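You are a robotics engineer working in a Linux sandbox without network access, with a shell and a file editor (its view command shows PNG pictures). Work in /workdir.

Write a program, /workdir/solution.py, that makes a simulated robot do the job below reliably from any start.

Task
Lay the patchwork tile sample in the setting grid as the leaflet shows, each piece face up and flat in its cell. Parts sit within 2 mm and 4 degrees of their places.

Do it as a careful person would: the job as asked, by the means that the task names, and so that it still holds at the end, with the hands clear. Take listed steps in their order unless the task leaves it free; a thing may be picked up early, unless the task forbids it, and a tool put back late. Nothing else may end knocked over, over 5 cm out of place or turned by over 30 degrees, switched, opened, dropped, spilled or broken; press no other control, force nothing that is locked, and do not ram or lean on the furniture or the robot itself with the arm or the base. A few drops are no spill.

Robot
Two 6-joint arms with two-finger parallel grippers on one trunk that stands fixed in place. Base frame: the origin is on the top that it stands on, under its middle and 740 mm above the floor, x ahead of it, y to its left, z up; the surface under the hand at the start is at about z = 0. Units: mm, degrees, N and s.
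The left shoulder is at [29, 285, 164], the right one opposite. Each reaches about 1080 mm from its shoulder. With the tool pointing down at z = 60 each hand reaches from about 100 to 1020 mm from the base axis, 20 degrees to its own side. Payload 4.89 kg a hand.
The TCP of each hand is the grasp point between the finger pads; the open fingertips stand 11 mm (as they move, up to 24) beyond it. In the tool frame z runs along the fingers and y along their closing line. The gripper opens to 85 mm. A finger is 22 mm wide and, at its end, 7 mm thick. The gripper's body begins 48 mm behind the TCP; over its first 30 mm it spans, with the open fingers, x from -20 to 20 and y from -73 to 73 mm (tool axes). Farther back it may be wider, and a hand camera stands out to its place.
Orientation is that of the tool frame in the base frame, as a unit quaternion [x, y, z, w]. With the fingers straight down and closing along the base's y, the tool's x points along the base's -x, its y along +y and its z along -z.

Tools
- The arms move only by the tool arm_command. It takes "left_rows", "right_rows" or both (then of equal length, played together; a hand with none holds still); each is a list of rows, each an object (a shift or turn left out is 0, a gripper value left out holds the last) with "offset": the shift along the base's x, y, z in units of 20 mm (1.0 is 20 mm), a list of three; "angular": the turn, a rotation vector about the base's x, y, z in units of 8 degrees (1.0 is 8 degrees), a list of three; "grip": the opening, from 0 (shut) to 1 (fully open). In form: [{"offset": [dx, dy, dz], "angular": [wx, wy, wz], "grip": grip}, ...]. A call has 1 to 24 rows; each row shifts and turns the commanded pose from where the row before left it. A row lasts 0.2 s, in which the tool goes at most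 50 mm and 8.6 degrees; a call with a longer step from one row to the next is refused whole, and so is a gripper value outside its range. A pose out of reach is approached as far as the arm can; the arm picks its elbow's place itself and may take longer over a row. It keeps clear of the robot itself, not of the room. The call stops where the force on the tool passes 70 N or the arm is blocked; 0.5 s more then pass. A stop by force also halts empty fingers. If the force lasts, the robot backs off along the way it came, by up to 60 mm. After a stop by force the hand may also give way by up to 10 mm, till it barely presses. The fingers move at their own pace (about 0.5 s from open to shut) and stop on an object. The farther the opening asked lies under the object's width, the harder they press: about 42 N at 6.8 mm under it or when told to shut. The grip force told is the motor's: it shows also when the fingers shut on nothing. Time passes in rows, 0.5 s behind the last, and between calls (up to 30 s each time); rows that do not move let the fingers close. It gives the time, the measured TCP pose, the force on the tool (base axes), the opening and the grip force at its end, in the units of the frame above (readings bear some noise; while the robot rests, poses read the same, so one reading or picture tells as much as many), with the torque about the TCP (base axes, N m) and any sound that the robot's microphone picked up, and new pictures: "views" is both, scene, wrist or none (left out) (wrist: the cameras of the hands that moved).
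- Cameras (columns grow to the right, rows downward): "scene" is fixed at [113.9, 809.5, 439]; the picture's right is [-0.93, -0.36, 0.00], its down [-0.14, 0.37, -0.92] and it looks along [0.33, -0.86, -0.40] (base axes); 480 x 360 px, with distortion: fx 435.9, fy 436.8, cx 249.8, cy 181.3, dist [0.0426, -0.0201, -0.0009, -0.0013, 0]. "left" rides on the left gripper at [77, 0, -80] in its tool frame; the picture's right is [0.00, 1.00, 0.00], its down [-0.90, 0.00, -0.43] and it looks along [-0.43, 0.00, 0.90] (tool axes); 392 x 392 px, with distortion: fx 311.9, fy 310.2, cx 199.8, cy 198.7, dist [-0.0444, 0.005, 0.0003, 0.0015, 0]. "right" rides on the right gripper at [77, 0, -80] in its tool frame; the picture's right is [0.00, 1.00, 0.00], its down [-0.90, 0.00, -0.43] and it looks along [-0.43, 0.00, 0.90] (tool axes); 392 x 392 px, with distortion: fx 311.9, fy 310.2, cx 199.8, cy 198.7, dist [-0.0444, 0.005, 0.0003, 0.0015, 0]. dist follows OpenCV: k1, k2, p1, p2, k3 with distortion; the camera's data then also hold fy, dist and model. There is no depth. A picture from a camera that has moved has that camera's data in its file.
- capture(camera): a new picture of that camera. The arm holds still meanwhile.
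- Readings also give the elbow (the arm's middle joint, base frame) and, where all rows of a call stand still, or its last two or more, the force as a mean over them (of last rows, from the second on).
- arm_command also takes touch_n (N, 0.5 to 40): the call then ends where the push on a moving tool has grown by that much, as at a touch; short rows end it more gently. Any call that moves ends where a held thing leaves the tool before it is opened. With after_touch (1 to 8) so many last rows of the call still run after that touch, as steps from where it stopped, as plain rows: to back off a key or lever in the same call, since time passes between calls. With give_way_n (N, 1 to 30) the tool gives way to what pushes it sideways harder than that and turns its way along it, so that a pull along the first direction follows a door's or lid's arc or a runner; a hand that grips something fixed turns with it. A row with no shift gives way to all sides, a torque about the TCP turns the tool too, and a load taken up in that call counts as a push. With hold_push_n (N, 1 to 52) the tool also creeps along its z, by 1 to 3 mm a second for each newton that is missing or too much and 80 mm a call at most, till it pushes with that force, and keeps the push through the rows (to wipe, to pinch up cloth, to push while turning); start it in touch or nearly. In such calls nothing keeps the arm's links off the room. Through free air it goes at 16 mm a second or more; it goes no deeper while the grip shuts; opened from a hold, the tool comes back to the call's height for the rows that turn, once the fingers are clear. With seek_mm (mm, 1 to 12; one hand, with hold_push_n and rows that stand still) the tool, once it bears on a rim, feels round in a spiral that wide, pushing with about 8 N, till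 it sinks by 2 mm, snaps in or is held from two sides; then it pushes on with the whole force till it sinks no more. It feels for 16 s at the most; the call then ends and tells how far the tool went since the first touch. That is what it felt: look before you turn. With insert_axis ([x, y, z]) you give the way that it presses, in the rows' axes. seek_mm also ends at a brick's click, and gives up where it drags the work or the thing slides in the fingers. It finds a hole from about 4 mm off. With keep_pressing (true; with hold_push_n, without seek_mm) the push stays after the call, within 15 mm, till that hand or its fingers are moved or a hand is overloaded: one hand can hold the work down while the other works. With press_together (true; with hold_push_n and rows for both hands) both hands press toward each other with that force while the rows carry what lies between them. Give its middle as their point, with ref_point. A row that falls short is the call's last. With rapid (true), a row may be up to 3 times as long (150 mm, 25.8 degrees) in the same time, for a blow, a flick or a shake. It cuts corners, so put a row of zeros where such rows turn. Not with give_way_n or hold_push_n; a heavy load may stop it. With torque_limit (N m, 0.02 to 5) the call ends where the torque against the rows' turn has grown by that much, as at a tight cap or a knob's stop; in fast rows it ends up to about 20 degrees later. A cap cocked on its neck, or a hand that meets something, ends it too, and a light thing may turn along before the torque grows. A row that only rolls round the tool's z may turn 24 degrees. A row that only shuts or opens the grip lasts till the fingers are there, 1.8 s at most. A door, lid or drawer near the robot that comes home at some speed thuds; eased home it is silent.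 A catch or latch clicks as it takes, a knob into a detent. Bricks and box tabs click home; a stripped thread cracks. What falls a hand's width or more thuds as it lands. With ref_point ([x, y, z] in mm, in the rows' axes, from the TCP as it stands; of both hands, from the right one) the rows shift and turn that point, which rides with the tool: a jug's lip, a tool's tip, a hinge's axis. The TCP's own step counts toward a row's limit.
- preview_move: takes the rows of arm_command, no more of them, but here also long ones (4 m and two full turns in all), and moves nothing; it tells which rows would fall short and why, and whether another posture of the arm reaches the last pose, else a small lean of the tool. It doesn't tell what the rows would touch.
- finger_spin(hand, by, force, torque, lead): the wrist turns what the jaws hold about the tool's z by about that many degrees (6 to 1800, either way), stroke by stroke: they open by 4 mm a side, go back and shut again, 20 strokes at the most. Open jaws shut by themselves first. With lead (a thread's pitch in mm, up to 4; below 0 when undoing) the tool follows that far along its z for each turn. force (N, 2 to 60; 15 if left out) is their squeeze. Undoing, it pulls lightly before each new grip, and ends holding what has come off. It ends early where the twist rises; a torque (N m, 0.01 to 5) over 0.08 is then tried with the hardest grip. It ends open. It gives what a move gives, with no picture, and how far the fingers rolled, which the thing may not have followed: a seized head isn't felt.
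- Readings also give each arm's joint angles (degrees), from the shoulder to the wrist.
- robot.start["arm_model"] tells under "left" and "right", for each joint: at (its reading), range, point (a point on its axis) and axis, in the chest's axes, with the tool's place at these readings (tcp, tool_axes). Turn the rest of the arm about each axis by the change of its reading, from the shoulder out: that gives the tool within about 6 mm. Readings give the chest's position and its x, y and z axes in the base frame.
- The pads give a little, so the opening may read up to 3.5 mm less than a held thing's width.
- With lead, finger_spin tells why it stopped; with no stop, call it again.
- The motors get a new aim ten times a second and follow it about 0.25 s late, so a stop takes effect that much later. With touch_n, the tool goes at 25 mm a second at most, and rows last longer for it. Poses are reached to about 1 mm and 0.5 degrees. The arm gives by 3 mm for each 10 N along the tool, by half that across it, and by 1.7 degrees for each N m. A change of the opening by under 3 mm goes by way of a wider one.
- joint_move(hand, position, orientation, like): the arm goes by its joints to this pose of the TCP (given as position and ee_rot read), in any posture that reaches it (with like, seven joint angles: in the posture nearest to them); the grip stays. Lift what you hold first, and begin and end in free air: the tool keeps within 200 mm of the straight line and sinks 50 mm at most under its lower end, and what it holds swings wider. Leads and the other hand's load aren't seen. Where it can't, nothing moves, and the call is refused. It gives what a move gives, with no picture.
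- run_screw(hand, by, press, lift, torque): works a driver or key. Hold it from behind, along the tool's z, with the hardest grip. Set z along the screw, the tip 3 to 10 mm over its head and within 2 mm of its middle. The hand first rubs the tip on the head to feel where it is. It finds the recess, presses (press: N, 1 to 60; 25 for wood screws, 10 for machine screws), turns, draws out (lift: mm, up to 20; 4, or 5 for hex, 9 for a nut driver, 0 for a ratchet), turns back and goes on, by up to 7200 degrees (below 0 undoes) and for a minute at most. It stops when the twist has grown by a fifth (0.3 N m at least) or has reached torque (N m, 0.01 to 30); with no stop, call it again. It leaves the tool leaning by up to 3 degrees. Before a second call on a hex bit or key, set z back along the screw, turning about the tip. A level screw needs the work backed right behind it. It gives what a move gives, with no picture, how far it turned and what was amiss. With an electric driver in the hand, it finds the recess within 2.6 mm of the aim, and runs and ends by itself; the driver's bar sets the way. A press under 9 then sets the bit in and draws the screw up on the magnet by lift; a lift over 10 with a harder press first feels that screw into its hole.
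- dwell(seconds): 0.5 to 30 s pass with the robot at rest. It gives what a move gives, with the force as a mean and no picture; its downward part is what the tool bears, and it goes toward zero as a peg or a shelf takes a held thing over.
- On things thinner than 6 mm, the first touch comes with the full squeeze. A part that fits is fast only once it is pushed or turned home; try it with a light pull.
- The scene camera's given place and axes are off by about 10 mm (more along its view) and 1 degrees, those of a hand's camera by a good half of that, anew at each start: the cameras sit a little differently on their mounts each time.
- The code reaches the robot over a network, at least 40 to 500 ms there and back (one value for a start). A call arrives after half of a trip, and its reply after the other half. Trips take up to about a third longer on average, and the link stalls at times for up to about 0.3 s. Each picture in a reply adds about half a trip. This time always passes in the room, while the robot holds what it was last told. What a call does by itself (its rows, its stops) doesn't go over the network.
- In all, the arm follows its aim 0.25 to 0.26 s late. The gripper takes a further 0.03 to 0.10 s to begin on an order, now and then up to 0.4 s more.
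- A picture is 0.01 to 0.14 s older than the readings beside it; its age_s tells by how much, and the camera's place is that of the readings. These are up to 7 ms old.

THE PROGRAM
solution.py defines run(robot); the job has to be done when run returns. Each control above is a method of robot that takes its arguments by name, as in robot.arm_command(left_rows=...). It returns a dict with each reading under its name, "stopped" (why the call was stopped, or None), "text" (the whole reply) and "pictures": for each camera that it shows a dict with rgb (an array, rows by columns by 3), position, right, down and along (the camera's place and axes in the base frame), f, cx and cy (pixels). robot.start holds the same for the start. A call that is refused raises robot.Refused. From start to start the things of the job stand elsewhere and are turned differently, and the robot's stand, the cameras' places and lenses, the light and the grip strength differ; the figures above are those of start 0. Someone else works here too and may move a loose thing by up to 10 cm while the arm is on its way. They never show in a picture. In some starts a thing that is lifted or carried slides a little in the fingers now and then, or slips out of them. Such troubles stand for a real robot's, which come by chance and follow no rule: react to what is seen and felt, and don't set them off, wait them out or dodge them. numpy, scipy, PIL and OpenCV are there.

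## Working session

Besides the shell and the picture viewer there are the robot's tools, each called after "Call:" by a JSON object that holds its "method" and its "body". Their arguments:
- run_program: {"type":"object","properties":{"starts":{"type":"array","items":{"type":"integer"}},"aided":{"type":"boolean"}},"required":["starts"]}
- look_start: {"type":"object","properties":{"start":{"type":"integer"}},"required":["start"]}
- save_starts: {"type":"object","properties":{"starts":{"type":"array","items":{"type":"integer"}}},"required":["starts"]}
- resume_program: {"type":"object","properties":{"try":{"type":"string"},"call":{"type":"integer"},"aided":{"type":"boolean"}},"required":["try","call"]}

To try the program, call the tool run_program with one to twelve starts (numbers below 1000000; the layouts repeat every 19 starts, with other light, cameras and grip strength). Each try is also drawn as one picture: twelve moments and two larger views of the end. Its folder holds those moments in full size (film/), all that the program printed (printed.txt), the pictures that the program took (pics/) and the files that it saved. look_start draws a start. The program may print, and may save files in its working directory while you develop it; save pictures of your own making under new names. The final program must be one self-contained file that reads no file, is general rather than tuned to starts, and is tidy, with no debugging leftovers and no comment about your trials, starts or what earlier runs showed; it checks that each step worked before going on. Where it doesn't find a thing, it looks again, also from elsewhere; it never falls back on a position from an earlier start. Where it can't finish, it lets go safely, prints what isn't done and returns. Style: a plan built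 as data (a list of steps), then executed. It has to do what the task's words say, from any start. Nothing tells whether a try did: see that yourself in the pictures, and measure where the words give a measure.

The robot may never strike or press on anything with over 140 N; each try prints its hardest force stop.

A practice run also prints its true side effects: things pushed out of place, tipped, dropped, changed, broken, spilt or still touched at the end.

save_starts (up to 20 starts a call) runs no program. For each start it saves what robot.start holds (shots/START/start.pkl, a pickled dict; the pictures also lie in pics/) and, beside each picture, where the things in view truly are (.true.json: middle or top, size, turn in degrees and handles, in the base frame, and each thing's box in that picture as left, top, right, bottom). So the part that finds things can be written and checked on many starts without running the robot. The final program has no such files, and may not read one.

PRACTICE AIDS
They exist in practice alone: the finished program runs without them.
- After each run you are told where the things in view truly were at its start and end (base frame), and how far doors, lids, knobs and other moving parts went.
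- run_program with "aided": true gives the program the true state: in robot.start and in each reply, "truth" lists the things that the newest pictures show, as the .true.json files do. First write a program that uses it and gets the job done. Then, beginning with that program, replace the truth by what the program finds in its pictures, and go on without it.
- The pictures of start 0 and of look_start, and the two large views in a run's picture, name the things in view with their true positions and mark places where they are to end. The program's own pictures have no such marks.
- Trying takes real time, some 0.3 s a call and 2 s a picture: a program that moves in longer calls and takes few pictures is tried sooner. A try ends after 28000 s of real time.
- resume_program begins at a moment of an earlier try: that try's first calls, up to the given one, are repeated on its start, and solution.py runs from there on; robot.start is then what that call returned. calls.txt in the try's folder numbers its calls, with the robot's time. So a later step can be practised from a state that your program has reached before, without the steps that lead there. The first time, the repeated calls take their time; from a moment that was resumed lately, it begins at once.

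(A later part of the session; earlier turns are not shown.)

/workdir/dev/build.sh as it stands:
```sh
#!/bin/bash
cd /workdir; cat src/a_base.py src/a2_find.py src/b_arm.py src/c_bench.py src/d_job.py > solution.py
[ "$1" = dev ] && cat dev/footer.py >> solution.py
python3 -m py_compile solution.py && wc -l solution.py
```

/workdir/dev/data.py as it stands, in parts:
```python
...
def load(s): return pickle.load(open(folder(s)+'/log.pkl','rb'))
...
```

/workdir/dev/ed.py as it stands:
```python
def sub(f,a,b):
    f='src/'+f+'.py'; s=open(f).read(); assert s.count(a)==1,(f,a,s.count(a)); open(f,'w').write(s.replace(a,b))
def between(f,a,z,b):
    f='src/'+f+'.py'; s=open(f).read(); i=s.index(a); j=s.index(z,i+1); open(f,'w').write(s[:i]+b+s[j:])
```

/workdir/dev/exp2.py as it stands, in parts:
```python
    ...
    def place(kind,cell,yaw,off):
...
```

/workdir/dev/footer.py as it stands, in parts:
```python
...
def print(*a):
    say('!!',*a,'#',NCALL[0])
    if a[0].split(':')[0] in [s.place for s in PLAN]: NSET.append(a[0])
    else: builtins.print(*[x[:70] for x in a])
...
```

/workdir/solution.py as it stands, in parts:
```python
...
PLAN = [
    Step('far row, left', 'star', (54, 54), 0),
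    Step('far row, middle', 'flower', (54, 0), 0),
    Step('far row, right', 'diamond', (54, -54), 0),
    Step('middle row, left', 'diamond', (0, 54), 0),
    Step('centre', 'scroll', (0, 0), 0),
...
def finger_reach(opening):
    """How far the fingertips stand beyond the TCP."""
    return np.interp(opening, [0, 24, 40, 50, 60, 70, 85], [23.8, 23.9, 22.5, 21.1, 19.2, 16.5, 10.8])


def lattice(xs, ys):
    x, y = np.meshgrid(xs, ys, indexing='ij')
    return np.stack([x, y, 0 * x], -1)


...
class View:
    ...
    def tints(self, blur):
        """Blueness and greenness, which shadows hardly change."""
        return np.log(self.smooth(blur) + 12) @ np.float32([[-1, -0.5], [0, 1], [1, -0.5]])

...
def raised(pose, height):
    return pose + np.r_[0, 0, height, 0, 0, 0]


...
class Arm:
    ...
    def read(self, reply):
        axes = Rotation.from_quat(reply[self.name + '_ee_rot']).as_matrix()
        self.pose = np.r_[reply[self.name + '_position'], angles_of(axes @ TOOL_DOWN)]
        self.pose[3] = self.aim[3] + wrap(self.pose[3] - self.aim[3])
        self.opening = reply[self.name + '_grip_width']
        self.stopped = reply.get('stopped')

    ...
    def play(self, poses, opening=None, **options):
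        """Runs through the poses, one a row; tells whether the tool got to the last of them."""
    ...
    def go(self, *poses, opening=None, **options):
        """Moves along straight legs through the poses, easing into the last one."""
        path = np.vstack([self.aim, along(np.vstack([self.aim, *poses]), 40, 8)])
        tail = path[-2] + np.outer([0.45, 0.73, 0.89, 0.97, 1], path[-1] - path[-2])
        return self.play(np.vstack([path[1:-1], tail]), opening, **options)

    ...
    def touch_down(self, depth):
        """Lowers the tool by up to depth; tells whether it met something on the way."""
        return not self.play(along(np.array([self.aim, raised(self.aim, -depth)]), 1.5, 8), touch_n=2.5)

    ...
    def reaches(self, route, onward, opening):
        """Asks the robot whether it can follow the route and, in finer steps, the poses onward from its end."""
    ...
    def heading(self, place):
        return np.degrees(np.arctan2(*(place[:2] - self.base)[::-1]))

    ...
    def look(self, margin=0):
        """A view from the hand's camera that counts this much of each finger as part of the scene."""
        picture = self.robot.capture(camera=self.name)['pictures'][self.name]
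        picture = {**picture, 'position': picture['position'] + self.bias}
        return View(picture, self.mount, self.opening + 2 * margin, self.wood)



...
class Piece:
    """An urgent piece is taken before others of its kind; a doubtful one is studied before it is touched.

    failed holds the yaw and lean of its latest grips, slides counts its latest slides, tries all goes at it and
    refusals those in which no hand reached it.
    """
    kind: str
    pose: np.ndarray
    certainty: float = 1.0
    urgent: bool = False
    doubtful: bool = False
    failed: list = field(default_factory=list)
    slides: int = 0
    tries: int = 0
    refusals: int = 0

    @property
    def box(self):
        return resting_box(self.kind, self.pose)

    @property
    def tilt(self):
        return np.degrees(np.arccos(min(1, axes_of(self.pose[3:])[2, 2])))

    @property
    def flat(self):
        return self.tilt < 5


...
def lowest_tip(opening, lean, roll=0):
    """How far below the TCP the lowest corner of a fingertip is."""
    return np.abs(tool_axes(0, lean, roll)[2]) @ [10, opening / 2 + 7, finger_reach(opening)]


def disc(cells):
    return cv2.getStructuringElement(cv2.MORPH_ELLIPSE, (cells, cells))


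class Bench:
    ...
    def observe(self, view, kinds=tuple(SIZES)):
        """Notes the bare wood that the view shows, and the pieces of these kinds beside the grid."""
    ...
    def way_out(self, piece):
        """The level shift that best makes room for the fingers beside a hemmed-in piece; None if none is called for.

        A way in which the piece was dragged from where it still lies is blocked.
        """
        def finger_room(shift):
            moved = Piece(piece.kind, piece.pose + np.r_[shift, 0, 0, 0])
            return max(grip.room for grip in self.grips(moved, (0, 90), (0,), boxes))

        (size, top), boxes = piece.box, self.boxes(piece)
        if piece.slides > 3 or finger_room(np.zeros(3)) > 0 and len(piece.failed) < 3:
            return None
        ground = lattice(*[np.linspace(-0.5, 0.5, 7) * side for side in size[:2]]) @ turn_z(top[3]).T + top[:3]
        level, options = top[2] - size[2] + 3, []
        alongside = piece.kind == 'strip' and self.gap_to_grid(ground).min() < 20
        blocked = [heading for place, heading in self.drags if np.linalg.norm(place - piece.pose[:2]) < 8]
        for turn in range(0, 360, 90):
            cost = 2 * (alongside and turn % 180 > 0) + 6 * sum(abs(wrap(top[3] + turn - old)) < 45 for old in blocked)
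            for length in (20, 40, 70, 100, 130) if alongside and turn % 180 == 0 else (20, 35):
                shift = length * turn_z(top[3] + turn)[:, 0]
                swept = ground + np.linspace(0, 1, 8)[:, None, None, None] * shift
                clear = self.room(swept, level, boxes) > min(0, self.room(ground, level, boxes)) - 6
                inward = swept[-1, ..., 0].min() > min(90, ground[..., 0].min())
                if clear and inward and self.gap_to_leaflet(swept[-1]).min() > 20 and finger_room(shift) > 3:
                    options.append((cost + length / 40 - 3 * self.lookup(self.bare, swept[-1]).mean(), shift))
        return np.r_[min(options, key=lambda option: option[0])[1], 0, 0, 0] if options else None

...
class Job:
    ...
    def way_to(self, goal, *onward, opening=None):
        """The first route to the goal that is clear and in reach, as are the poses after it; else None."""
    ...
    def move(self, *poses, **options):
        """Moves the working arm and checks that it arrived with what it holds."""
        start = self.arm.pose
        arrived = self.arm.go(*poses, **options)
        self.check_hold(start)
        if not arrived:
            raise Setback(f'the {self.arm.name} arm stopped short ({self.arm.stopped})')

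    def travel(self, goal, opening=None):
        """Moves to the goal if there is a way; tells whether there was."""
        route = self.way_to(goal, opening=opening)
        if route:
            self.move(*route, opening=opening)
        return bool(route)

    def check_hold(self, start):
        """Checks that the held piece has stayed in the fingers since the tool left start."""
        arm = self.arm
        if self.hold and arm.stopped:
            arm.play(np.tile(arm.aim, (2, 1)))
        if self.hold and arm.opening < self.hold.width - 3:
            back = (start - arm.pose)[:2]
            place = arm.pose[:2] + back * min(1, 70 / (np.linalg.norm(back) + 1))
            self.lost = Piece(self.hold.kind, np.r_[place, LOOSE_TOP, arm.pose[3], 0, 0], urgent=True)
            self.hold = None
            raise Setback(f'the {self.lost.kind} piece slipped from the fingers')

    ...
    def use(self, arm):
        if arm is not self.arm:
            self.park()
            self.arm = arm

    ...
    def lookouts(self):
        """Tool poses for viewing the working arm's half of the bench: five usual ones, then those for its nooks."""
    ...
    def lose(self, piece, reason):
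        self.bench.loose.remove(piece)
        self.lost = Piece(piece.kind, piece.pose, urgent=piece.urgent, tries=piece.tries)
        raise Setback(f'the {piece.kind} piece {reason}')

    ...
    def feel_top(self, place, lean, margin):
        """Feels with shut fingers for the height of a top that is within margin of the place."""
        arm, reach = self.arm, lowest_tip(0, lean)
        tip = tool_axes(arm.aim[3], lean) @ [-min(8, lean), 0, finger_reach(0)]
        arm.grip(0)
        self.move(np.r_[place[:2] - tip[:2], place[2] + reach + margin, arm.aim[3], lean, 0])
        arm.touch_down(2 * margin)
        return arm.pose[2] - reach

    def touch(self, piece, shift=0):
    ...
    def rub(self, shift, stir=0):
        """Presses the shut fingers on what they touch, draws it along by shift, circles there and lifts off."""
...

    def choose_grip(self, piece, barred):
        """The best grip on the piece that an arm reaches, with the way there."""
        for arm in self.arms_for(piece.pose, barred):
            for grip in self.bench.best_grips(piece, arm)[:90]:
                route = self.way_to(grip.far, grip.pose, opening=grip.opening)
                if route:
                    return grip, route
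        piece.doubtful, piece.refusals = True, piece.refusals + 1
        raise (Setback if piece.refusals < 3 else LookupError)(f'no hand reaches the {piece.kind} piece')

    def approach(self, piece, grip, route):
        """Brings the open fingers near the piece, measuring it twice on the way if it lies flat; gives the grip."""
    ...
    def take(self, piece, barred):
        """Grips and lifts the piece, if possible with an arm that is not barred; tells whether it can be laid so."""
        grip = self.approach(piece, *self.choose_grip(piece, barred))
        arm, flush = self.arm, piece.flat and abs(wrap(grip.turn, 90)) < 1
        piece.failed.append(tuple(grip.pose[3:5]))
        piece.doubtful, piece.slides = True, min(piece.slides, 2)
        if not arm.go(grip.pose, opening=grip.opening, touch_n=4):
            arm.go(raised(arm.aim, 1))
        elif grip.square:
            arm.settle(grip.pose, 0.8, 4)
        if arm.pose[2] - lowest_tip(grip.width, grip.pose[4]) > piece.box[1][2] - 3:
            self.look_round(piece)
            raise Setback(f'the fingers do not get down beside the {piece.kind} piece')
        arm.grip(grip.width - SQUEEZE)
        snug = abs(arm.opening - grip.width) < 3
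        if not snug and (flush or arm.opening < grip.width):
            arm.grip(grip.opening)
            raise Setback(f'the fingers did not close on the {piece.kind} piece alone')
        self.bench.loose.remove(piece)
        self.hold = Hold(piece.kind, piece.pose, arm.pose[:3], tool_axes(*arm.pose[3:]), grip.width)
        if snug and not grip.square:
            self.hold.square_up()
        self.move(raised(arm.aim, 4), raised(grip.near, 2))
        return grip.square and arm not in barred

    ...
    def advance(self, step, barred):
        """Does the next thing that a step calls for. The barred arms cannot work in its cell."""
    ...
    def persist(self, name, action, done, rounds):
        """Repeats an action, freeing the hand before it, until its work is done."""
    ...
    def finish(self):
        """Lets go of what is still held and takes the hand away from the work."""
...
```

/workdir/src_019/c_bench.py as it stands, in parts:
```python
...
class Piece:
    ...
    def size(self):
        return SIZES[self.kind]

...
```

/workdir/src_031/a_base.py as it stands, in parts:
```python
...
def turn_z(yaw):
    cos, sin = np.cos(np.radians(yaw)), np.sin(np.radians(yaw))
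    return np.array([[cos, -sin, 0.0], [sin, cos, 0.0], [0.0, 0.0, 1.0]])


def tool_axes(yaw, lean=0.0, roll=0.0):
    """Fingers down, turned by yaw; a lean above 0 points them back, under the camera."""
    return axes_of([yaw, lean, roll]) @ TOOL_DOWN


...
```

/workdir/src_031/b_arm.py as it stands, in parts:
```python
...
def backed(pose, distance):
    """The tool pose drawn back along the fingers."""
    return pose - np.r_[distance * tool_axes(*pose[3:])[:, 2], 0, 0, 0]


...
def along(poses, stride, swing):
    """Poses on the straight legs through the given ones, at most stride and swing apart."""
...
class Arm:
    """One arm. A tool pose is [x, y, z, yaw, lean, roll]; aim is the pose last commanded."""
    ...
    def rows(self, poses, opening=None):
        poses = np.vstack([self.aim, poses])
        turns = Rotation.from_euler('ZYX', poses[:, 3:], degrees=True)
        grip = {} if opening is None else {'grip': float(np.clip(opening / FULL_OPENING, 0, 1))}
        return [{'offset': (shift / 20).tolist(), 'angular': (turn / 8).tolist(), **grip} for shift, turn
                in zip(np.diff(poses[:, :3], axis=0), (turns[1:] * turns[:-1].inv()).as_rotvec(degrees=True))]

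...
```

```bash
cd /workdir && cat > dev/probe_reach.py <<'E'


def run(robot):
    import re
    robot.start.setdefault('arm_model', {'left': {'point': [[60, 420, 0]]}, 'right': {'point': [[60, -420, 0]]}})
    arm = Arm(robot, 'left')
    out = [str(arm.pose)]
    tile = np.array([64.7, 337.9, 14.0])

    def ask(pose, opening):
        far = backed(pose, 90)
        poses = np.vstack([along(np.array([arm.aim, far]), 200, 60), along(np.array([far, pose]), 10, 30)])
        text = robot.preview_move(left_rows=arm.rows(poses, opening))['text']
        out.append(f'{np.round(pose).tolist()} n={len(poses)} open {opening}: {text}')
        return 'ok' if 'every row is in reach' in text else '--'

    for outward in (0, 18):
        for lean in (45, 60, 72):
            row = []
            for yaw in (-120, -100, -80, -60, -40, -20):
                tip = tile + [0, -outward, 0]
                pose = np.r_[tip[:2] - (tool_axes(yaw, lean) @ [-8, 0, 23.8])[:2], 14 + lowest_tip(0, lean), yaw, lean, 0]
                row.append(ask(pose, 0))
            print('touch', outward, lean, *row)
    for lean in (45, 60, 72):
        row = []
        for yaw in (-104, -14):
            for outward in (0, 15):
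                tip = tile + outward * turn_z(yaw)[:, 0]
                pose = np.r_[tip[:2] - (tool_axes(yaw, lean) @ [-8, 0, 18])[:2], 2 + lowest_tip(50, lean), yaw, lean, 0]
                row.append(ask(pose, 57))
        print('grip', lean, *row)
    open('probe.txt', 'w').write('\n'.join(out))
E
cat src/a_base.py src/a2_find.py src/b_arm.py dev/probe_reach.py > solution.py; python3 -m py_compile solution.py
```

```text
(no output)
```

Call:
{"method": "resume_program", "body": {"try": "030_start18", "call": 248}}

```text
start 18: the program crashed; ended at 428 s after 0 calls; force stops 0; side effects: none; picture: runs/035_start18/film.png
truly, at the start (base frame, mm): star tile middle [262.0, 316.0, 13.0], turned 168.0 degrees; flower tile middle [141.0, 274.0, 7.0], turned 166.0 degrees; diamond tile middle [116.0, 116.0, 7.0], turned 154.0 degrees; diamond tile middle [421.0, 146.0, 13.0], turned 36.0 degrees; scroll tile middle [608.0, 209.0, 7.0], turned -169.0 degrees; wheel tile middle [344.0, 133.0, 13.0], turned -92.0 degrees; flower tile middle [268.0, 235.0, 13.0], turned -92.0 degrees; wheel tile middle [432.0, 235.0, 13.0], turned -90.0 degrees; star tile middle [533.0, 333.0, 7.0], turned -83.0 degrees; border strip middle [382.0, -250.0, 13.0], turned -90.0 degrees; corner piece middle [175.0, -298.0, 7.0], turned 159.0 degrees; border strip middle [382.0, -307.0, 13.0], turned -90.0 degrees; corner piece middle [236.0, -230.0, 13.0], turned -9.0 degrees; border strip middle [382.0, -363.0, 13.0], turned -90.0 degrees; corner piece middle [276.0, -441.0, 13.0], turned -98.0 degrees; border strip middle [382.0, -420.0, 13.0], turned -90.0 degrees
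truly, at the end (base frame, mm): star tile middle [404.0, -1.0, 25.0], turned -180.0 degrees; flower tile middle [65.0, 338.0, 7.0], turned 166.0 degrees; diamond tile middle [350.0, -1.0, 25.0], turned 180.0 degrees; diamond tile middle [404.0, -109.0, 25.0], turned 90.0 degrees; scroll tile middle [350.0, -55.0, 25.0], turned -90.0 degrees; wheel tile middle [350.0, -109.0, 25.0], turned -180.0 degrees; flower tile middle [404.0, -55.0, 25.0], turned -91.0 degrees; wheel tile middle [432.0, 235.0, 13.0], turned -90.0 degrees; star tile middle [533.0, 333.0, 7.0], turned -83.0 degrees; border strip middle [382.0, -250.0, 13.0], turned -90.0 degrees; border strip middle [382.0, -307.0, 13.0], turned -90.0 degrees; corner piece middle [236.0, -230.0, 13.0], turned -9.0 degrees; border strip middle [382.0, -363.0, 13.0], turned -90.0 degrees; corner piece middle [276.0, -441.0, 13.0], turned -98.0 degrees; border strip middle [382.0, -420.0, 13.0], turned -90.0 degrees; setting grid middle [350.0, -55.0, 12.0], turned -90.0 degrees
Traceback (most recent call last):
  File "solution.py", line 851, in run
    pose = np.r_[tip[:2] - (tool_axes(yaw, lean) @ [-8, 0, 23.8])[:2], 14 + lowest_tip(0, lean), yaw, lean, 0]
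                                                                            ^^^^^^^^^^
NameError: name 'lowest_tip' is not defined
```

```bash
cd /workdir && dev/build.sh && cmp solution.py runs/031_start49/solution.py && echo "solution.py = run 031 version"; d=$(ls -d runs/035*); cut -c1-420 $d/probe.txt | awk 'NR<=2 || NR%3==0' | head -24
```

```text
1780 solution.py
solution.py = run 031 version
cut: runs/035_start18/probe.txt: No such file or directory
```

```bash
cd /workdir && cat src/a_base.py src/a2_find.py src/b_arm.py src/c_bench.py dev/probe_reach.py > solution.py; python3 - <<'E'
import runpy, pickle, os
s=pickle.load(open('shots/3/start.pkl','rb'))
class R:
    start=s
    def preview_move(self,**k):
        assert len(k['left_rows'])<=24
        return {'text':'x'}
g=runpy.run_path('solution.py'); os.chdir('tmp'); g['run'](R())
E
```

```text
touch 0 45 -- -- -- -- -- --
touch 0 60 -- -- -- -- -- --
touch 0 72 -- -- -- -- -- --
touch 18 45 -- -- -- -- -- --
touch 18 60 -- -- -- -- -- --
touch 18 72 -- -- -- -- -- --
grip 45 -- -- -- --
grip 60 -- -- -- --
grip 72 -- -- -- --
```

Call:
{"method": "resume_program", "body": {"try": "030_start18", "call": 248}}

```text
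start 18: the program ran to its end; ended at 446 s after 48 calls; force stops 0; side effects: none; picture: runs/036_start18/film.png
truly, at the start (base frame, mm): star tile middle [262.0, 316.0, 13.0], turned 168.0 degrees; flower tile middle [141.0, 274.0, 7.0], turned 166.0 degrees; diamond tile middle [116.0, 116.0, 7.0], turned 154.0 degrees; diamond tile middle [421.0, 146.0, 13.0], turned 36.0 degrees; scroll tile middle [608.0, 209.0, 7.0], turned -169.0 degrees; wheel tile middle [344.0, 133.0, 13.0], turned -92.0 degrees; flower tile middle [268.0, 235.0, 13.0], turned -92.0 degrees; wheel tile middle [432.0, 235.0, 13.0], turned -90.0 degrees; star tile middle [533.0, 333.0, 7.0], turned -83.0 degrees; border strip middle [382.0, -250.0, 13.0], turned -90.0 degrees; corner piece middle [175.0, -298.0, 7.0], turned 159.0 degrees; border strip middle [382.0, -307.0, 13.0], turned -90.0 degrees; corner piece middle [236.0, -230.0, 13.0], turned -9.0 degrees; border strip middle [382.0, -363.0, 13.0], turned -90.0 degrees; corner piece middle [276.0, -441.0, 13.0], turned -98.0 degrees; border strip middle [382.0, -420.0, 13.0], turned -90.0 degrees
truly, at the end (base frame, mm): star tile middle [404.0, -1.0, 25.0], turned -180.0 degrees; flower tile middle [65.0, 338.0, 7.0], turned 166.0 degrees; diamond tile middle [350.0, -1.0, 25.0], turned 180.0 degrees; diamond tile middle [404.0, -109.0, 25.0], turned 90.0 degrees; scroll tile middle [350.0, -55.0, 25.0], turned -90.0 degrees; wheel tile middle [350.0, -109.0, 25.0], turned -180.0 degrees; flower tile middle [404.0, -55.0, 25.0], turned -91.0 degrees; wheel tile middle [432.0, 235.0, 13.0], turned -90.0 degrees; star tile middle [533.0, 333.0, 7.0], turned -83.0 degrees; border strip middle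 [382.0, -250.0, 13.0], turned -90.0 degrees; border strip middle [382.0, -307.0, 13.0], turned -90.0 degrees; corner piece middle [236.0, -230.0, 13.0], turned -9.0 degrees; border strip middle [382.0, -363.0, 13.0], turned -90.0 degrees; corner piece middle [276.0, -441.0, 13.0], turned -98.0 degrees; border strip middle [382.0, -420.0, 13.0], turned -90.0 degrees; setting grid middle [350.0, -55.0, 12.0], turned -90.0 degrees
touch 0 45 -- -- -- -- -- --
touch 0 60 -- -- -- -- -- --
touch 0 72 -- -- -- -- -- --
touch 18 45 -- -- ok -- -- --
touch 18 60 -- -- ok -- -- --
touch 18 72 -- -- ok -- -- --
grip 45 -- -- -- --
grip 60 -- -- -- --
grip 72 -- -- -- --
```

```bash
cd /workdir && dev/build.sh && cmp solution.py runs/031_start49/solution.py && echo "solution.py = run 031 version"; d=$(ls -d runs/036*); cut -c1-420 $d/probe.txt | awk 'NR<=2 || NR%3==0' | head -24
```

```text
1780 solution.py
solution.py = run 031 version
[ 3.73300000e+02 -5.90000000e+01  1.85500000e+02  2.47790090e-01
  2.55423755e+01  5.61655876e-02]
[59.0, 328.0, 38.0, -120.0, 45.0, 0.0] n=12 open 0: left hand would fall short: row 7, 8, 9, 10, 11, 12 (row 7: the arm would meet the robot's body; short by 4.0 mm and 0.0 degrees; no clear posture reaches the last pose from here)
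[70.0, 328.0, 38.0, -60.0, 45.0, 0.0] n=12 open 0: left hand would fall short: row 8, 9, 10, 11, 12 (row 8: the arm would meet the robot's body; short by 7.0 mm and 0.0 degrees; no clear posture reaches the last pose from here)
[56.0, 324.0, 35.0, -120.0, 60.0, 0.0] n=12 open 0: left hand would fall short: row 3, 4, 5, 6, 7, 8, 9, 10, 11, 12 (row 3: the arm would meet the robot's body; short by 73.0 mm and 19.0 degrees; no clear posture reaches the last pose from here)
[73.0, 324.0, 35.0, -60.0, 60.0, 0.0] n=13 open 0: left hand would fall short: row 10, 11, 12, 13 (row 10: the arm would meet the robot's body; short by 7.0 mm and 0.0 degrees; no clear posture reaches the last pose from here)
[55.0, 320.0, 31.0, -120.0, 72.0, 0.0] n=13 open 0: left hand would fall short: row 3, 4, 5, 6, 7, 8, 9, 10, 11, 12, 13 (row 3: the arm would meet the robot's body; short by 84.0 mm and 22.0 degrees; no clear posture reaches the last pose from here)
[75.0, 320.0, 31.0, -60.0, 72.0, 0.0] n=13 open 0: left hand would fall short: row 11, 12, 13 (row 11: the arm would meet the robot's body; short by 8.0 mm and 0.0 degrees; no clear posture reaches the last pose from here)
[59.0, 310.0, 38.0, -120.0, 45.0, 0.0] n=12 open 0: left hand would fall short: row 9, 10, 11, 12 (row 9: the arm would meet the robot's body; short by 4.0 mm and 0.0 degrees; no clear posture reaches the last pose from here)
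[70.0, 310.0, 38.0, -60.0, 45.0, 0.0] n=12 open 0: left hand would fall short: row 10, 11, 12 (row 10: the arm would meet the robot's body; short by 6.0 mm and 0.0 degrees; no clear posture reaches the last pose from here)
[56.0, 306.0, 35.0, -120.0, 60.0, 0.0] n=12 open 0: left hand would fall short: row 3, 4, 5, 6, 7, 8, 9, 10, 11, 12 (row 3: the arm would meet the robot's body; short by 71.0 mm and 19.0 degrees; no clear posture reaches the last pose from here; it does with the tool turned by [8.0, 13.0, 26.0] degrees about the base axes)
[73.0, 306.0, 35.0, -60.0, 60.0, 0.0] n=13 open 0: left hand would fall short: row 12, 13 (row 12: the arm would meet the robot's body; short by 6.0 mm and 0.0 degrees; no clear posture reaches the last pose from here; it does with the tool turned by [24.0, 1.0, -18.0] degrees about the base axes)
[55.0, 302.0, 31.0, -120.0, 72.0, 0.0] n=13 open 0: left hand would fall short: row 3, 4, 5, 6, 7, 8, 9, 10, 11, 12, 13 (row 3: the arm would meet the robot's body; short by 82.0 mm and 22.0 degrees; no clear posture reaches the last pose from here; it does with the tool turned by [5.0, 8.0, 29.0] degrees about the base axes)
[75.0, 302.0, 31.0, -60.0, 72.0, 0.0] n=13 open 0: left hand would fall short: row 13 (row 13: the arm would meet the robot's body; short by 9.0 mm and 0.0 degrees; no clear posture reaches the last pose from here; it does with the tool turned by [11.0, 2.0, -10.0] degrees about the base axes)
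[63.0, 331.0, 24.0, -104.0, 45.0, 0.0] n=13 open 57: left hand would fall short: row 9, 10, 11, 12, 13 (row 9: the arm would meet the robot's body; short by 9.0 mm and 0.0 degrees; no clear posture reaches the last pose from here)
[86.0, 333.0, 24.0, -14.0, 45.0, 0.0] n=12 open 57: left hand would fall short: row 5, 6, 7, 8, 9, 10, 11, 12 (row 5: the arm would meet the robot's body; short by 9.0 mm and 0.0 degrees; no clear posture reaches the last pose from here)
[76.0, 335.0, 21.0, -14.0, 60.0, 0.0] n=13 open 57: left hand would fall short: row 5, 6, 7, 8, 9, 10, 11, 12, 13 (row 5: the arm would meet the robot's body; short by 9.0 mm and 0.0 degrees; no clear posture reaches the last pose from here)
[58.0, 309.0, 18.0, -104.0, 72.0, 0.0] n=13 open 57: left hand would fall short: row 3, 4, 5, 6, 7, 8, 9, 10, 11, 12, 13 (row 3: the arm would meet the robot's body; short by 41.0 mm and 11.0 degrees; no clear posture reaches the last pose from here; it does with the tool turned by [1.0, 4.0, 14.0] degrees about the base axes)
```

```bash
cd /workdir && python3 - <<'E'
import sys; sys.path.insert(0,'dev')
from ed import *
sub('c_bench','''def disc(cells):''','''def tips_at(place, yaw, lean):
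    """The tool pose that sets the shut fingertips on this place."""
    tip = tool_axes(yaw, lean) @ [-min(8, lean), 0, finger_reach(0)]
    return np.r_[place[:2] - tip[:2], place[2] + lowest_tip(0, lean), yaw, lean, 0]


def disc(cells):''')
sub('d_job','''        arm, reach = self.arm, lowest_tip(0, lean)
        tip = tool_axes(arm.aim[3], lean) @ [-min(8, lean), 0, finger_reach(0)]
        arm.grip(0)
        self.move(np.r_[place[:2] - tip[:2], place[2] + reach + margin, arm.aim[3], lean, 0])
        arm.touch_down(2 * margin)
        return arm.pose[2] - reach
''','''        arm = self.arm
        above = raised(tips_at(place, arm.aim[3], lean), margin)
        arm.grip(0)
        self.move(above)
        arm.touch_down(2 * margin)
        return arm.pose[2] - lowest_tip(0, lean)
''')
sub('d_job','''    def choose_grip(self, piece, barred):
        """The best grip on the piece that an arm reaches, with the way there."""
''','''    def draw_out(self, piece):
        """Slides a piece that no hand can grip away from the nearer arm's base, by its outer rim."""
        (size, top), piece.doubtful, piece.refusals = piece.box, True, piece.refusals + 1
        arm = min(self.arms, key=lambda arm: np.linalg.norm(top[:2] - arm.base))
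        rim = lattice(*np.outer(np.array(size[:2]) / 2 - 5, [-1, 0, 1])).reshape(-1, 3) @ turn_z(top[3]).T + top[:3]
        spot = max(rim, key=lambda spot: np.linalg.norm(spot[:2] - arm.base))
        shift = np.r_[60 * turn_z(arm.heading(spot))[:, 0] + [30, 0, 0], 0, 0, 0]
        self.use(arm)
        for lean in (45, 60) if piece.refusals < 4 and np.linalg.norm(top[:2] - arm.base) < 200 else ():
            pose = tips_at(spot, arm.heading(spot), lean)
            route = self.way_to(raised(pose, 8), pose, pose + shift, opening=0)
            if route:
                self.move(*route, opening=0)
                if self.feel_top(spot, lean, 8) < top[2] - 4:
                    self.lose(piece, 'is not where it was')
                piece.pose, piece.urgent = piece.pose + shift, True
                return self.rub(shift)
        raise (Setback if piece.refusals < 3 else LookupError)(f'no hand reaches the {piece.kind} piece')

    def choose_grip(self, piece, barred):
        """The best grip on the piece that an arm reaches, with the way there; None if there is none."""
''')
sub('d_job','''        piece.doubtful, piece.refusals = True, piece.refusals + 1
        raise (Setback if piece.refusals < 3 else LookupError)(f'no hand reaches the {piece.kind} piece')

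    def approach''','''        return None

    def approach''')
sub('d_job','''        grip = self.approach(piece, *self.choose_grip(piece, barred))
''','''        choice = self.choose_grip(piece, barred)
        if not choice:
            self.draw_out(piece)
            return False
        grip = self.approach(piece, *choice)
''')
sub('c_bench','refusals those in which no hand reached it.','refusals those in which no hand could grip it.')
E
diff -r src_031 src | grep -c '^[<>]'
cat > dev/probe_draw.py <<'E'


def run(robot):
    np.set_printoptions(precision=1, suppress=True)
    robot.start.setdefault('arm_model', {'left': {'point': [[60, 420, 0]]}, 'right': {'point': [[60, -420, 0]]}})
    job = Job(robot)
    bench, (left, right) = job.bench, job.arms
    left.mount, left.bias = np.array([5.8, 0.1, 4.9, -0.4, 0.1, -0.4]), np.array([0.5, 1.1, -0.7])
    right.mount, right.bias = np.array([2.6, -1.9, -3.4, -0.1, 0.2, -0.1]), np.array([0.4, -0.3, 0])
    bench.grid, bench.leaflet = np.array([349.85, -55.11, 0.1]), np.array([555.7, -73.4, -1.4])
    bench.cloth_gaps = np.full(bench.floor.shape[:2], 200.0)
    bench.laid = PLAN[:6]
    job.check_grid = lambda: None
    views = [left.look() for pose in job.lookouts()[:2] if job.travel(pose)]
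    left.wood = right.wood = np.median(np.vstack([view.tints(1.5)[view.valid > 0][::16] for view in views]), 0)
    for view in views:
        view.wood = left.wood
        bench.observe(view, ('wheel',))
    bench.loose.append(Piece('flower', np.array([64.7, 337.9, 14.5, 75.8, 0, 0]), urgent=True, doubtful=True))
    for name in ('study', 'draw_out', 'feel_top', 'take'):
        def spy(*a, f=getattr(job, name), name=name):
            r = f(*a)
            print(name, r, getattr(a[0], 'pose', a[0]), 'tool', job.arm.pose)
            return r
        setattr(job, name, spy)
    first = [True]
    def choose(piece, barred, f=job.choose_grip):
        return None if first and first.pop() else f(piece, barred)
    job.choose_grip = choose
    barred = []
    job.persist('test', lambda: job.advance(PLAN[6], barred), lambda: PLAN[6] in bench.laid, 7)
    job.finish()
E
cat src/{a_base,a2_find,b_arm,c_bench,d_job}.py dev/probe_draw.py > solution.py; python3 -m py_compile solution.py; python3 -m pyflakes solution.py 2>&1 | head; awk 'length>120' src/*.py
```

```text
46
python3.13: No module named pyflakes
```

Call:
{"method": "resume_program", "body": {"try": "030_start18", "call": 248}}

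```text
start 18: the program crashed; ended at 987 s after 966 calls; force stops 0; side effects: none; picture: runs/037_start18/film.png
truly, at the start (base frame, mm): star tile middle [262.0, 316.0, 13.0], turned 168.0 degrees; flower tile middle [141.0, 274.0, 7.0], turned 166.0 degrees; diamond tile middle [116.0, 116.0, 7.0], turned 154.0 degrees; diamond tile middle [421.0, 146.0, 13.0], turned 36.0 degrees; scroll tile middle [608.0, 209.0, 7.0], turned -169.0 degrees; wheel tile middle [344.0, 133.0, 13.0], turned -92.0 degrees; flower tile middle [268.0, 235.0, 13.0], turned -92.0 degrees; wheel tile middle [432.0, 235.0, 13.0], turned -90.0 degrees; star tile middle [533.0, 333.0, 7.0], turned -83.0 degrees; border strip middle [382.0, -250.0, 13.0], turned -90.0 degrees; corner piece middle [175.0, -298.0, 7.0], turned 159.0 degrees; border strip middle [382.0, -307.0, 13.0], turned -90.0 degrees; corner piece middle [236.0, -230.0, 13.0], turned -9.0 degrees; border strip middle [382.0, -363.0, 13.0], turned -90.0 degrees; corner piece middle [276.0, -441.0, 13.0], turned -98.0 degrees; border strip middle [382.0, -420.0, 13.0], turned -90.0 degrees
truly, at the end (base frame, mm): star tile middle [404.0, -1.0, 25.0], turned -180.0 degrees; flower tile middle [84.0, 322.0, 7.0], turned 165.0 degrees; diamond tile middle [350.0, -1.0, 25.0], turned 180.0 degrees; diamond tile middle [404.0, -109.0, 25.0], turned 90.0 degrees; scroll tile middle [350.0, -55.0, 25.0], turned -90.0 degrees; wheel tile middle [350.0, -109.0, 25.0], turned -180.0 degrees; flower tile middle [404.0, -55.0, 25.0], turned -91.0 degrees; wheel tile middle [432.0, 235.0, 13.0], turned -90.0 degrees; star tile middle [533.0, 333.0, 7.0], turned -83.0 degrees; border strip middle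 [382.0, -250.0, 13.0], turned -90.0 degrees; border strip middle [382.0, -307.0, 13.0], turned -90.0 degrees; corner piece middle [236.0, -230.0, 13.0], turned -9.0 degrees; border strip middle [382.0, -363.0, 13.0], turned -90.0 degrees; corner piece middle [276.0, -441.0, 13.0], turned -98.0 degrees; border strip middle [382.0, -420.0, 13.0], turned -90.0 degrees; blue pyjama top middle [324.0, -600.0, 29.0]
study True [ 64.7 337.9  14.   76.3   1.2  -0. ] tool [ 68.4 276.2  57.2 -86.5  55.    0.1]
feel_top 14.599790795894695 [ 79.3 313.7  14. ] tool [ 81.6 302.4  38.5 -79.4  44.8   0.1]
draw_out None [105.4 278.9  14.   76.3   1.2  -0. ] tool [119.  260.5  45.  -79.4  45.3   0.2]
take False [105.4 278.9  14.   76.3   1.2  -0. ] tool [119.  260.5  45.  -79.4  45.3   0.2]
test: the left arm stopped short (stopped in row 12 (left hand): the arm was blocked (arm near the robot's body); the commanded pose is now the measured one)
study False [105.4 278.9  14.   76.3   1.2  -0. ] tool [149.3 244.2  67.1 -36.2  45.5   0.5]
test: the flower piece is not where it was
study True [ 69.3 335.5  14.5  75.8  -0.3   1.4] tool [ 76.7 274.4  59.  -83.2  55.    0.4]
feel_top 14.699790795894696 [ 83.8 311.2  14.5] tool [ 85.7 299.7  38.6 -77.8  45.   -0. ]
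draw_out None [112.1 276.9  14.5  75.8  -0.3   1.4] tool [124.2 258.9  45.7 -77.8  45.1   0.1]
take False [112.1 276.9  14.5  75.8  -0.3   1.4] tool [124.2 258.9  45.7 -77.8  45.1   0.1]
study False [112.1 276.9  14.5  75.8  -0.3   1.4] tool [155.8 246.5  66.5 -35.1  44.6  -0.2]
test: the flower piece is not where it was
feel_top 14.799790795894697 [ 89.2 304.4  16. ] tool [ 91.8 292.9  38.7 -75.9  45.1   0. ]
draw_out None [119.1 270.2  16.   76.7   0.    0. ] tool [130.7 252.5  45.8 -75.7  45.    0. ]
take False [119.1 270.2  16.   76.7   0.    0. ] tool [130.7 252.5  45.8 -75.7  45.    0. ]
study False [119.1 270.2  16.   76.7   0.    0. ] tool [165.  239.8  67.3 -33.6  44.7   0. ]
test: the flower piece is not where it was
Traceback (most recent call last):
  File "solution.py", line 1839, in run
    job.persist('test', lambda: job.advance(PLAN[6], barred), lambda: PLAN[6] in bench.laid, 7)
    ~~~~~~~~~~~^^^^^^^^^^^^^^^^^^^^^^^^^^^^^^^^^^^^^^^^^^^^^^^^^^^^^^^^^^^^^^^^^^^^^^^^^^^^^^^^
  File "solution.py", line 1780, in persist
    raise LookupError(f'{name}: too many setbacks')
LookupError: test: too many setbacks
```

```bash
cd /workdir && cp runs/031_start49/solution.py solution.py; cat runs/037*/printed.txt
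```

```text
study True [ 64.7 337.9  14.   76.3   1.2  -0. ] tool [ 68.4 276.2  57.2 -86.5  55.    0.1]
feel_top 14.599790795894695 [ 79.3 313.7  14. ] tool [ 81.6 302.4  38.5 -79.4  44.8   0.1]
draw_out None [105.4 278.9  14.   76.3   1.2  -0. ] tool [119.  260.5  45.  -79.4  45.3   0.2]
take False [105.4 278.9  14.   76.3   1.2  -0. ] tool [119.  260.5  45.  -79.4  45.3   0.2]
test: the left arm stopped short (stopped in row 12 (left hand): the arm was blocked (arm near the robot's body); the commanded pose is now the measured one)
study False [105.4 278.9  14.   76.3   1.2  -0. ] tool [149.3 244.2  67.1 -36.2  45.5   0.5]
test: the flower piece is not where it was
study True [ 69.3 335.5  14.5  75.8  -0.3   1.4] tool [ 76.7 274.4  59.  -83.2  55.    0.4]
feel_top 14.699790795894696 [ 83.8 311.2  14.5] tool [ 85.7 299.7  38.6 -77.8  45.   -0. ]
draw_out None [112.1 276.9  14.5  75.8  -0.3   1.4] tool [124.2 258.9  45.7 -77.8  45.1   0.1]
take False [112.1 276.9  14.5  75.8  -0.3   1.4] tool [124.2 258.9  45.7 -77.8  45.1   0.1]
study False [112.1 276.9  14.5  75.8  -0.3   1.4] tool [155.8 246.5  66.5 -35.1  44.6  -0.2]
test: the flower piece is not where it was
feel_top 14.799790795894697 [ 89.2 304.4  16. ] tool [ 91.8 292.9  38.7 -75.9  45.1   0. ]
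draw_out None [119.1 270.2  16.   76.7   0.    0. ] tool [130.7 252.5  45.8 -75.7  45.    0. ]
take False [119.1 270.2  16.   76.7   0.    0. ] tool [130.7 252.5  45.8 -75.7  45.    0. ]
study False [119.1 270.2  16.   76.7   0.    0. ] tool [165.  239.8  67.3 -33.6  44.7   0. ]
test: the flower piece is not where it was
Traceback (most recent call last):
  File "solution.py", line 1839, in run
    job.persist('test', lambda: job.advance(PLAN[6], barred), lambda: PLAN[6] in bench.laid, 7)
    ~~~~~~~~~~~^^^^^^^^^^^^^^^^^^^^^^^^^^^^^^^^^^^^^^^^^^^^^^^^^^^^^^^^^^^^^^^^^^^^^^^^^^^^^^^^
  File "solution.py", line 1780, in persist
    raise LookupError(f'{name}: too many setbacks')
LookupError: test: too many setbacks
```

```bash
cd /workdir && cat > dev/probe_press.py <<'E'


def run(robot):
    np.set_printoptions(precision=1, suppress=True)
    robot.start.setdefault('arm_model', {'left': {'point': [[60, 420, 0]]}, 'right': {'point': [[60, -420, 0]]}})
    job = Job(robot)
    bench, arm = job.bench, job.arm
    bench.grid, bench.leaflet = np.array([349.85, -55.11, 0.1]), np.array([555.7, -73.4, -1.4])
    job.travel(backed(np.array([65, 338, 14, -87, 55, 0.]), 105), 85)

    def tile():
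        truth = robot.capture(camera='left')['truth']
        t = min((t for t in truth if 'flower' in t['name']), key=lambda t: t['centre'][0])
        return np.r_[t['centre'][:2], 14, t['yaw']]

    top = tile()
    for name in ('down', 'stiff', 'axis', 'down', 'stiff'):
        yaw = arm.heading(top)
        out = turn_z(yaw)[:, 0]
        edge = 25 / np.abs(out @ turn_z(top[3])).max()
        for inset, lean in ((16, 45), (13, 45), (10, 45), (10, 60), (7, 45)):
            spot = top[:3] + (edge - inset) * out
            pose = tips_at(spot, yaw, lean)
            if job.travel(raised(pose, 8), 0) and arm.reaches([pose], (), 0):
                break
        felt = job.feel_top(spot, lean, 8)
        shift = np.r_[20 * out, 0, 0, 0]
        draw = along(np.array([arm.aim, arm.aim + shift]), 1.5, 7)
        before = arm.pose.copy()
        try:
            if name == 'stiff':
                arm.play(raised(np.vstack([arm.aim] * 3 + [draw]), -2))
            else:
                more = {'insert_axis': [0, 0, -1]} if name == 'down' else {}
                arm.play(np.vstack([arm.aim] * 8 + [draw]), hold_push_n=4.5, **more)
        except robot.Refused as e:
            print('refused', e)
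        arm.aim = arm.pose.copy()
        moved = arm.pose - before
        arm.go(backed(arm.aim, 20), backed(arm.aim, 85))
        arm.grip(85)
        new = tile()
        print(name, 'inset', inset, 'lean', lean, 'r', round(np.linalg.norm(spot[:2] - arm.base)), 'felt', round(felt, 1),
              'tool', moved[:3], 'tile', new - top)
        top = new
E
cat src/{a_base,a2_find,b_arm,c_bench,d_job}.py dev/probe_press.py > solution.py; python3 -m py_compile solution.py
```

```text
(no output)
```

Call:
{"method": "resume_program", "body": {"try": "030_start18", "call": 248, "aided": true}}

```text
start 18: the program crashed; ended at 437 s after 8 calls; force stops 0; side effects: none; picture: runs/038_start18/film.png
truly, at the start (base frame, mm): star tile middle [262.0, 316.0, 13.0], turned 168.0 degrees; flower tile middle [141.0, 274.0, 7.0], turned 166.0 degrees; diamond tile middle [116.0, 116.0, 7.0], turned 154.0 degrees; diamond tile middle [421.0, 146.0, 13.0], turned 36.0 degrees; scroll tile middle [608.0, 209.0, 7.0], turned -169.0 degrees; wheel tile middle [344.0, 133.0, 13.0], turned -92.0 degrees; flower tile middle [268.0, 235.0, 13.0], turned -92.0 degrees; wheel tile middle [432.0, 235.0, 13.0], turned -90.0 degrees; star tile middle [533.0, 333.0, 7.0], turned -83.0 degrees; border strip middle [382.0, -250.0, 13.0], turned -90.0 degrees; corner piece middle [175.0, -298.0, 7.0], turned 159.0 degrees; border strip middle [382.0, -307.0, 13.0], turned -90.0 degrees; corner piece middle [236.0, -230.0, 13.0], turned -9.0 degrees; border strip middle [382.0, -363.0, 13.0], turned -90.0 degrees; corner piece middle [276.0, -441.0, 13.0], turned -98.0 degrees; border strip middle [382.0, -420.0, 13.0], turned -90.0 degrees
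truly, at the end (base frame, mm): star tile middle [404.0, -1.0, 25.0], turned -180.0 degrees; flower tile middle [65.0, 338.0, 7.0], turned 166.0 degrees; diamond tile middle [350.0, -1.0, 25.0], turned 180.0 degrees; diamond tile middle [404.0, -109.0, 25.0], turned 90.0 degrees; scroll tile middle [350.0, -55.0, 25.0], turned -90.0 degrees; wheel tile middle [350.0, -109.0, 25.0], turned -180.0 degrees; flower tile middle [404.0, -55.0, 25.0], turned -91.0 degrees; wheel tile middle [432.0, 235.0, 13.0], turned -90.0 degrees; star tile middle [533.0, 333.0, 7.0], turned -83.0 degrees; border strip middle [382.0, -250.0, 13.0], turned -90.0 degrees; border strip middle [382.0, -307.0, 13.0], turned -90.0 degrees; corner piece middle [236.0, -230.0, 13.0], turned -9.0 degrees; border strip middle [382.0, -363.0, 13.0], turned -90.0 degrees; corner piece middle [276.0, -441.0, 13.0], turned -98.0 degrees; border strip middle [382.0, -420.0, 13.0], turned -90.0 degrees; blue pyjama top middle [324.0, -600.0, 29.0]
Traceback (most recent call last):
  File "solution.py", line 1832, in run
    if job.travel(raised(pose, 8), 0) and arm.reaches([pose], (), 0):
       ~~~~~~~~~~^^^^^^^^^^^^^^^^^^^^
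  File "solution.py", line 1245, in travel
    self.move(*route, opening=opening)
    ~~~~~~~~~^^^^^^^^^^^^^^^^^^^^^^^^^
  File "solution.py", line 1239, in move
    raise Setback(f'the {self.arm.name} arm stopped short ({self.arm.stopped})')
<run_path>.Setback: the left arm stopped short (stopped in row 6 (left hand): the arm was blocked (arm near the robot's body); the commanded pose is now the measured one)
```

```bash
cd /workdir && cp runs/031_start49/solution.py solution.py
```

```text
(no output)
```

```bash
cd /workdir && python3 - <<'E'
s=open('dev/probe_press.py').read()
a=s.index("        for inset, lean in"); z=s.index("        shift = np.r_[20")
s=s[:a]+'''        for inset, lean in ((13, 45), (10, 45), (10, 60), (7, 45), (7, 60), (5, 45)):
            spot = top[:3] + (edge - inset) * out
            pose = tips_at(spot, yaw, lean)
            route = job.way_to(backed(raised(pose, 8), 50), raised(pose, 8), pose, opening=0)
            if route:
                try:
                    job.move(*route, opening=0)
                    felt = job.feel_top(spot, lean, 8)
                    if felt < 16:
                        break
                    print('high', inset, lean, round(felt, 1), str(arm.stopped)[:80])
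                except Setback as e:
                    print(inset, lean, str(e)[40:110], arm.pose[:3] - pose[:3])
                arm.go(backed(arm.aim, 50))
'''+s[z:]
open('dev/probe_press.py','w').write(s)
E
cat src/{a_base,a2_find,b_arm,c_bench,d_job}.py dev/probe_press.py > solution.py; python3 -m py_compile solution.py
```

```text
(no output)
```

Call:
{"method": "resume_program", "body": {"try": "030_start18", "call": 248, "aided": true}}

```text
start 18: the program crashed; ended at 457 s after 27 calls; force stops 0; side effects: none; picture: runs/039_start18/film.png
truly, at the start (base frame, mm): star tile middle [262.0, 316.0, 13.0], turned 168.0 degrees; flower tile middle [141.0, 274.0, 7.0], turned 166.0 degrees; diamond tile middle [116.0, 116.0, 7.0], turned 154.0 degrees; diamond tile middle [421.0, 146.0, 13.0], turned 36.0 degrees; scroll tile middle [608.0, 209.0, 7.0], turned -169.0 degrees; wheel tile middle [344.0, 133.0, 13.0], turned -92.0 degrees; flower tile middle [268.0, 235.0, 13.0], turned -92.0 degrees; wheel tile middle [432.0, 235.0, 13.0], turned -90.0 degrees; star tile middle [533.0, 333.0, 7.0], turned -83.0 degrees; border strip middle [382.0, -250.0, 13.0], turned -90.0 degrees; corner piece middle [175.0, -298.0, 7.0], turned 159.0 degrees; border strip middle [382.0, -307.0, 13.0], turned -90.0 degrees; corner piece middle [236.0, -230.0, 13.0], turned -9.0 degrees; border strip middle [382.0, -363.0, 13.0], turned -90.0 degrees; corner piece middle [276.0, -441.0, 13.0], turned -98.0 degrees; border strip middle [382.0, -420.0, 13.0], turned -90.0 degrees
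truly, at the end (base frame, mm): star tile middle [404.0, -1.0, 25.0], turned -180.0 degrees; flower tile middle [65.0, 338.0, 7.0], turned 166.0 degrees; diamond tile middle [350.0, -1.0, 25.0], turned 180.0 degrees; diamond tile middle [404.0, -109.0, 25.0], turned 90.0 degrees; scroll tile middle [350.0, -55.0, 25.0], turned -90.0 degrees; wheel tile middle [350.0, -109.0, 25.0], turned -180.0 degrees; flower tile middle [404.0, -55.0, 25.0], turned -91.0 degrees; wheel tile middle [432.0, 235.0, 13.0], turned -90.0 degrees; star tile middle [533.0, 333.0, 7.0], turned -83.0 degrees; border strip middle [382.0, -250.0, 13.0], turned -90.0 degrees; border strip middle [382.0, -307.0, 13.0], turned -90.0 degrees; corner piece middle [236.0, -230.0, 13.0], turned -9.0 degrees; border strip middle [382.0, -363.0, 13.0], turned -90.0 degrees; corner piece middle [276.0, -441.0, 13.0], turned -98.0 degrees; border strip middle [382.0, -420.0, 13.0], turned -90.0 degrees; blue pyjama top middle [324.0, -600.0, 29.0]
10 45  [  1.8 -11.1  18.5]
Traceback (most recent call last):
  File "solution.py", line 1859, in run
    print(name, 'inset', inset, 'lean', lean, 'r', round(np.linalg.norm(spot[:2] - arm.base)), 'felt', round(felt, 1),
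                                                                                                             ^^^^
UnboundLocalError: cannot access local variable 'felt' where it is not associated with a value
```

```bash
cd /workdir && cp runs/031_start49/solution.py solution.py
```

```text
(no output)
```

```bash
cd /workdir && cmp solution.py runs/031_start49/solution.py && echo "solution.py = run 031 version"; ls runs | tail -3; cat runs/039_start18/calls.txt | tail -28 | tr '\n' ';'
```

```text
solution.py = run 031 version
037_start18
038_start18
039_start18
248 427.5 s capture;249 428.1 s preview_move;250 432.9 s arm_command;251 433.3 s capture;252 433.9 s preview_move;253 434.3 s preview_move;254 434.6 s preview_move;255 435.0 s preview_move;256 437.5 s arm_command;257 438.6 s arm_command;258 440.1 s arm_command;259 442.2 s arm_command;260 442.6 s preview_move;261 442.9 s preview_move;262 443.3 s preview_move;263 443.7 s preview_move;264 444.0 s preview_move;265 444.4 s preview_move;266 444.8 s preview_move;267 445.2 s preview_move;268 445.5 s preview_move;269 445.9 s preview_move;270 446.3 s preview_move;271 446.6 s preview_move;272 451.9 s arm_command;273 454.2 s arm_command;274 455.9 s arm_command;275 456.3 s capture;
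```

```bash
cd /workdir && python3 - <<'E'
s=open('dev/probe_press.py').read()
s=s.replace("((13, 45), (10, 45), (10, 60), (7, 45), (7, 60), (5, 45))","((7, 45), (5, 45), (5, 60))")
s=s.replace("            spot = top[:3] + (edge - inset) * out\n","""            felt = -99
            rim = lattice(*np.outer([25 - inset] * 2, [-1, 0, 1])).reshape(-1, 3) @ turn_z(top[3]).T + top[:3]
            spot = max(rim, key=lambda spot: np.linalg.norm(spot[:2] - arm.base))
            yaw = arm.heading(spot)
            out = turn_z(yaw)[:, 0]
""")
s=s.replace("('down', 'stiff', 'axis', 'down', 'stiff')","('stiff', 'down', 'axis', 'stiff')")
s=s.replace("        shift = np.r_[20","        if felt < 0:\n            print(name, 'no touch')\n            continue\n        shift = np.r_[20")
open('dev/probe_press.py','w').write(s)
E
cat src/{a_base,a2_find,b_arm,c_bench,d_job}.py dev/probe_press.py > solution.py; python3 -m py_compile solution.py
```

```text
(no output)
```

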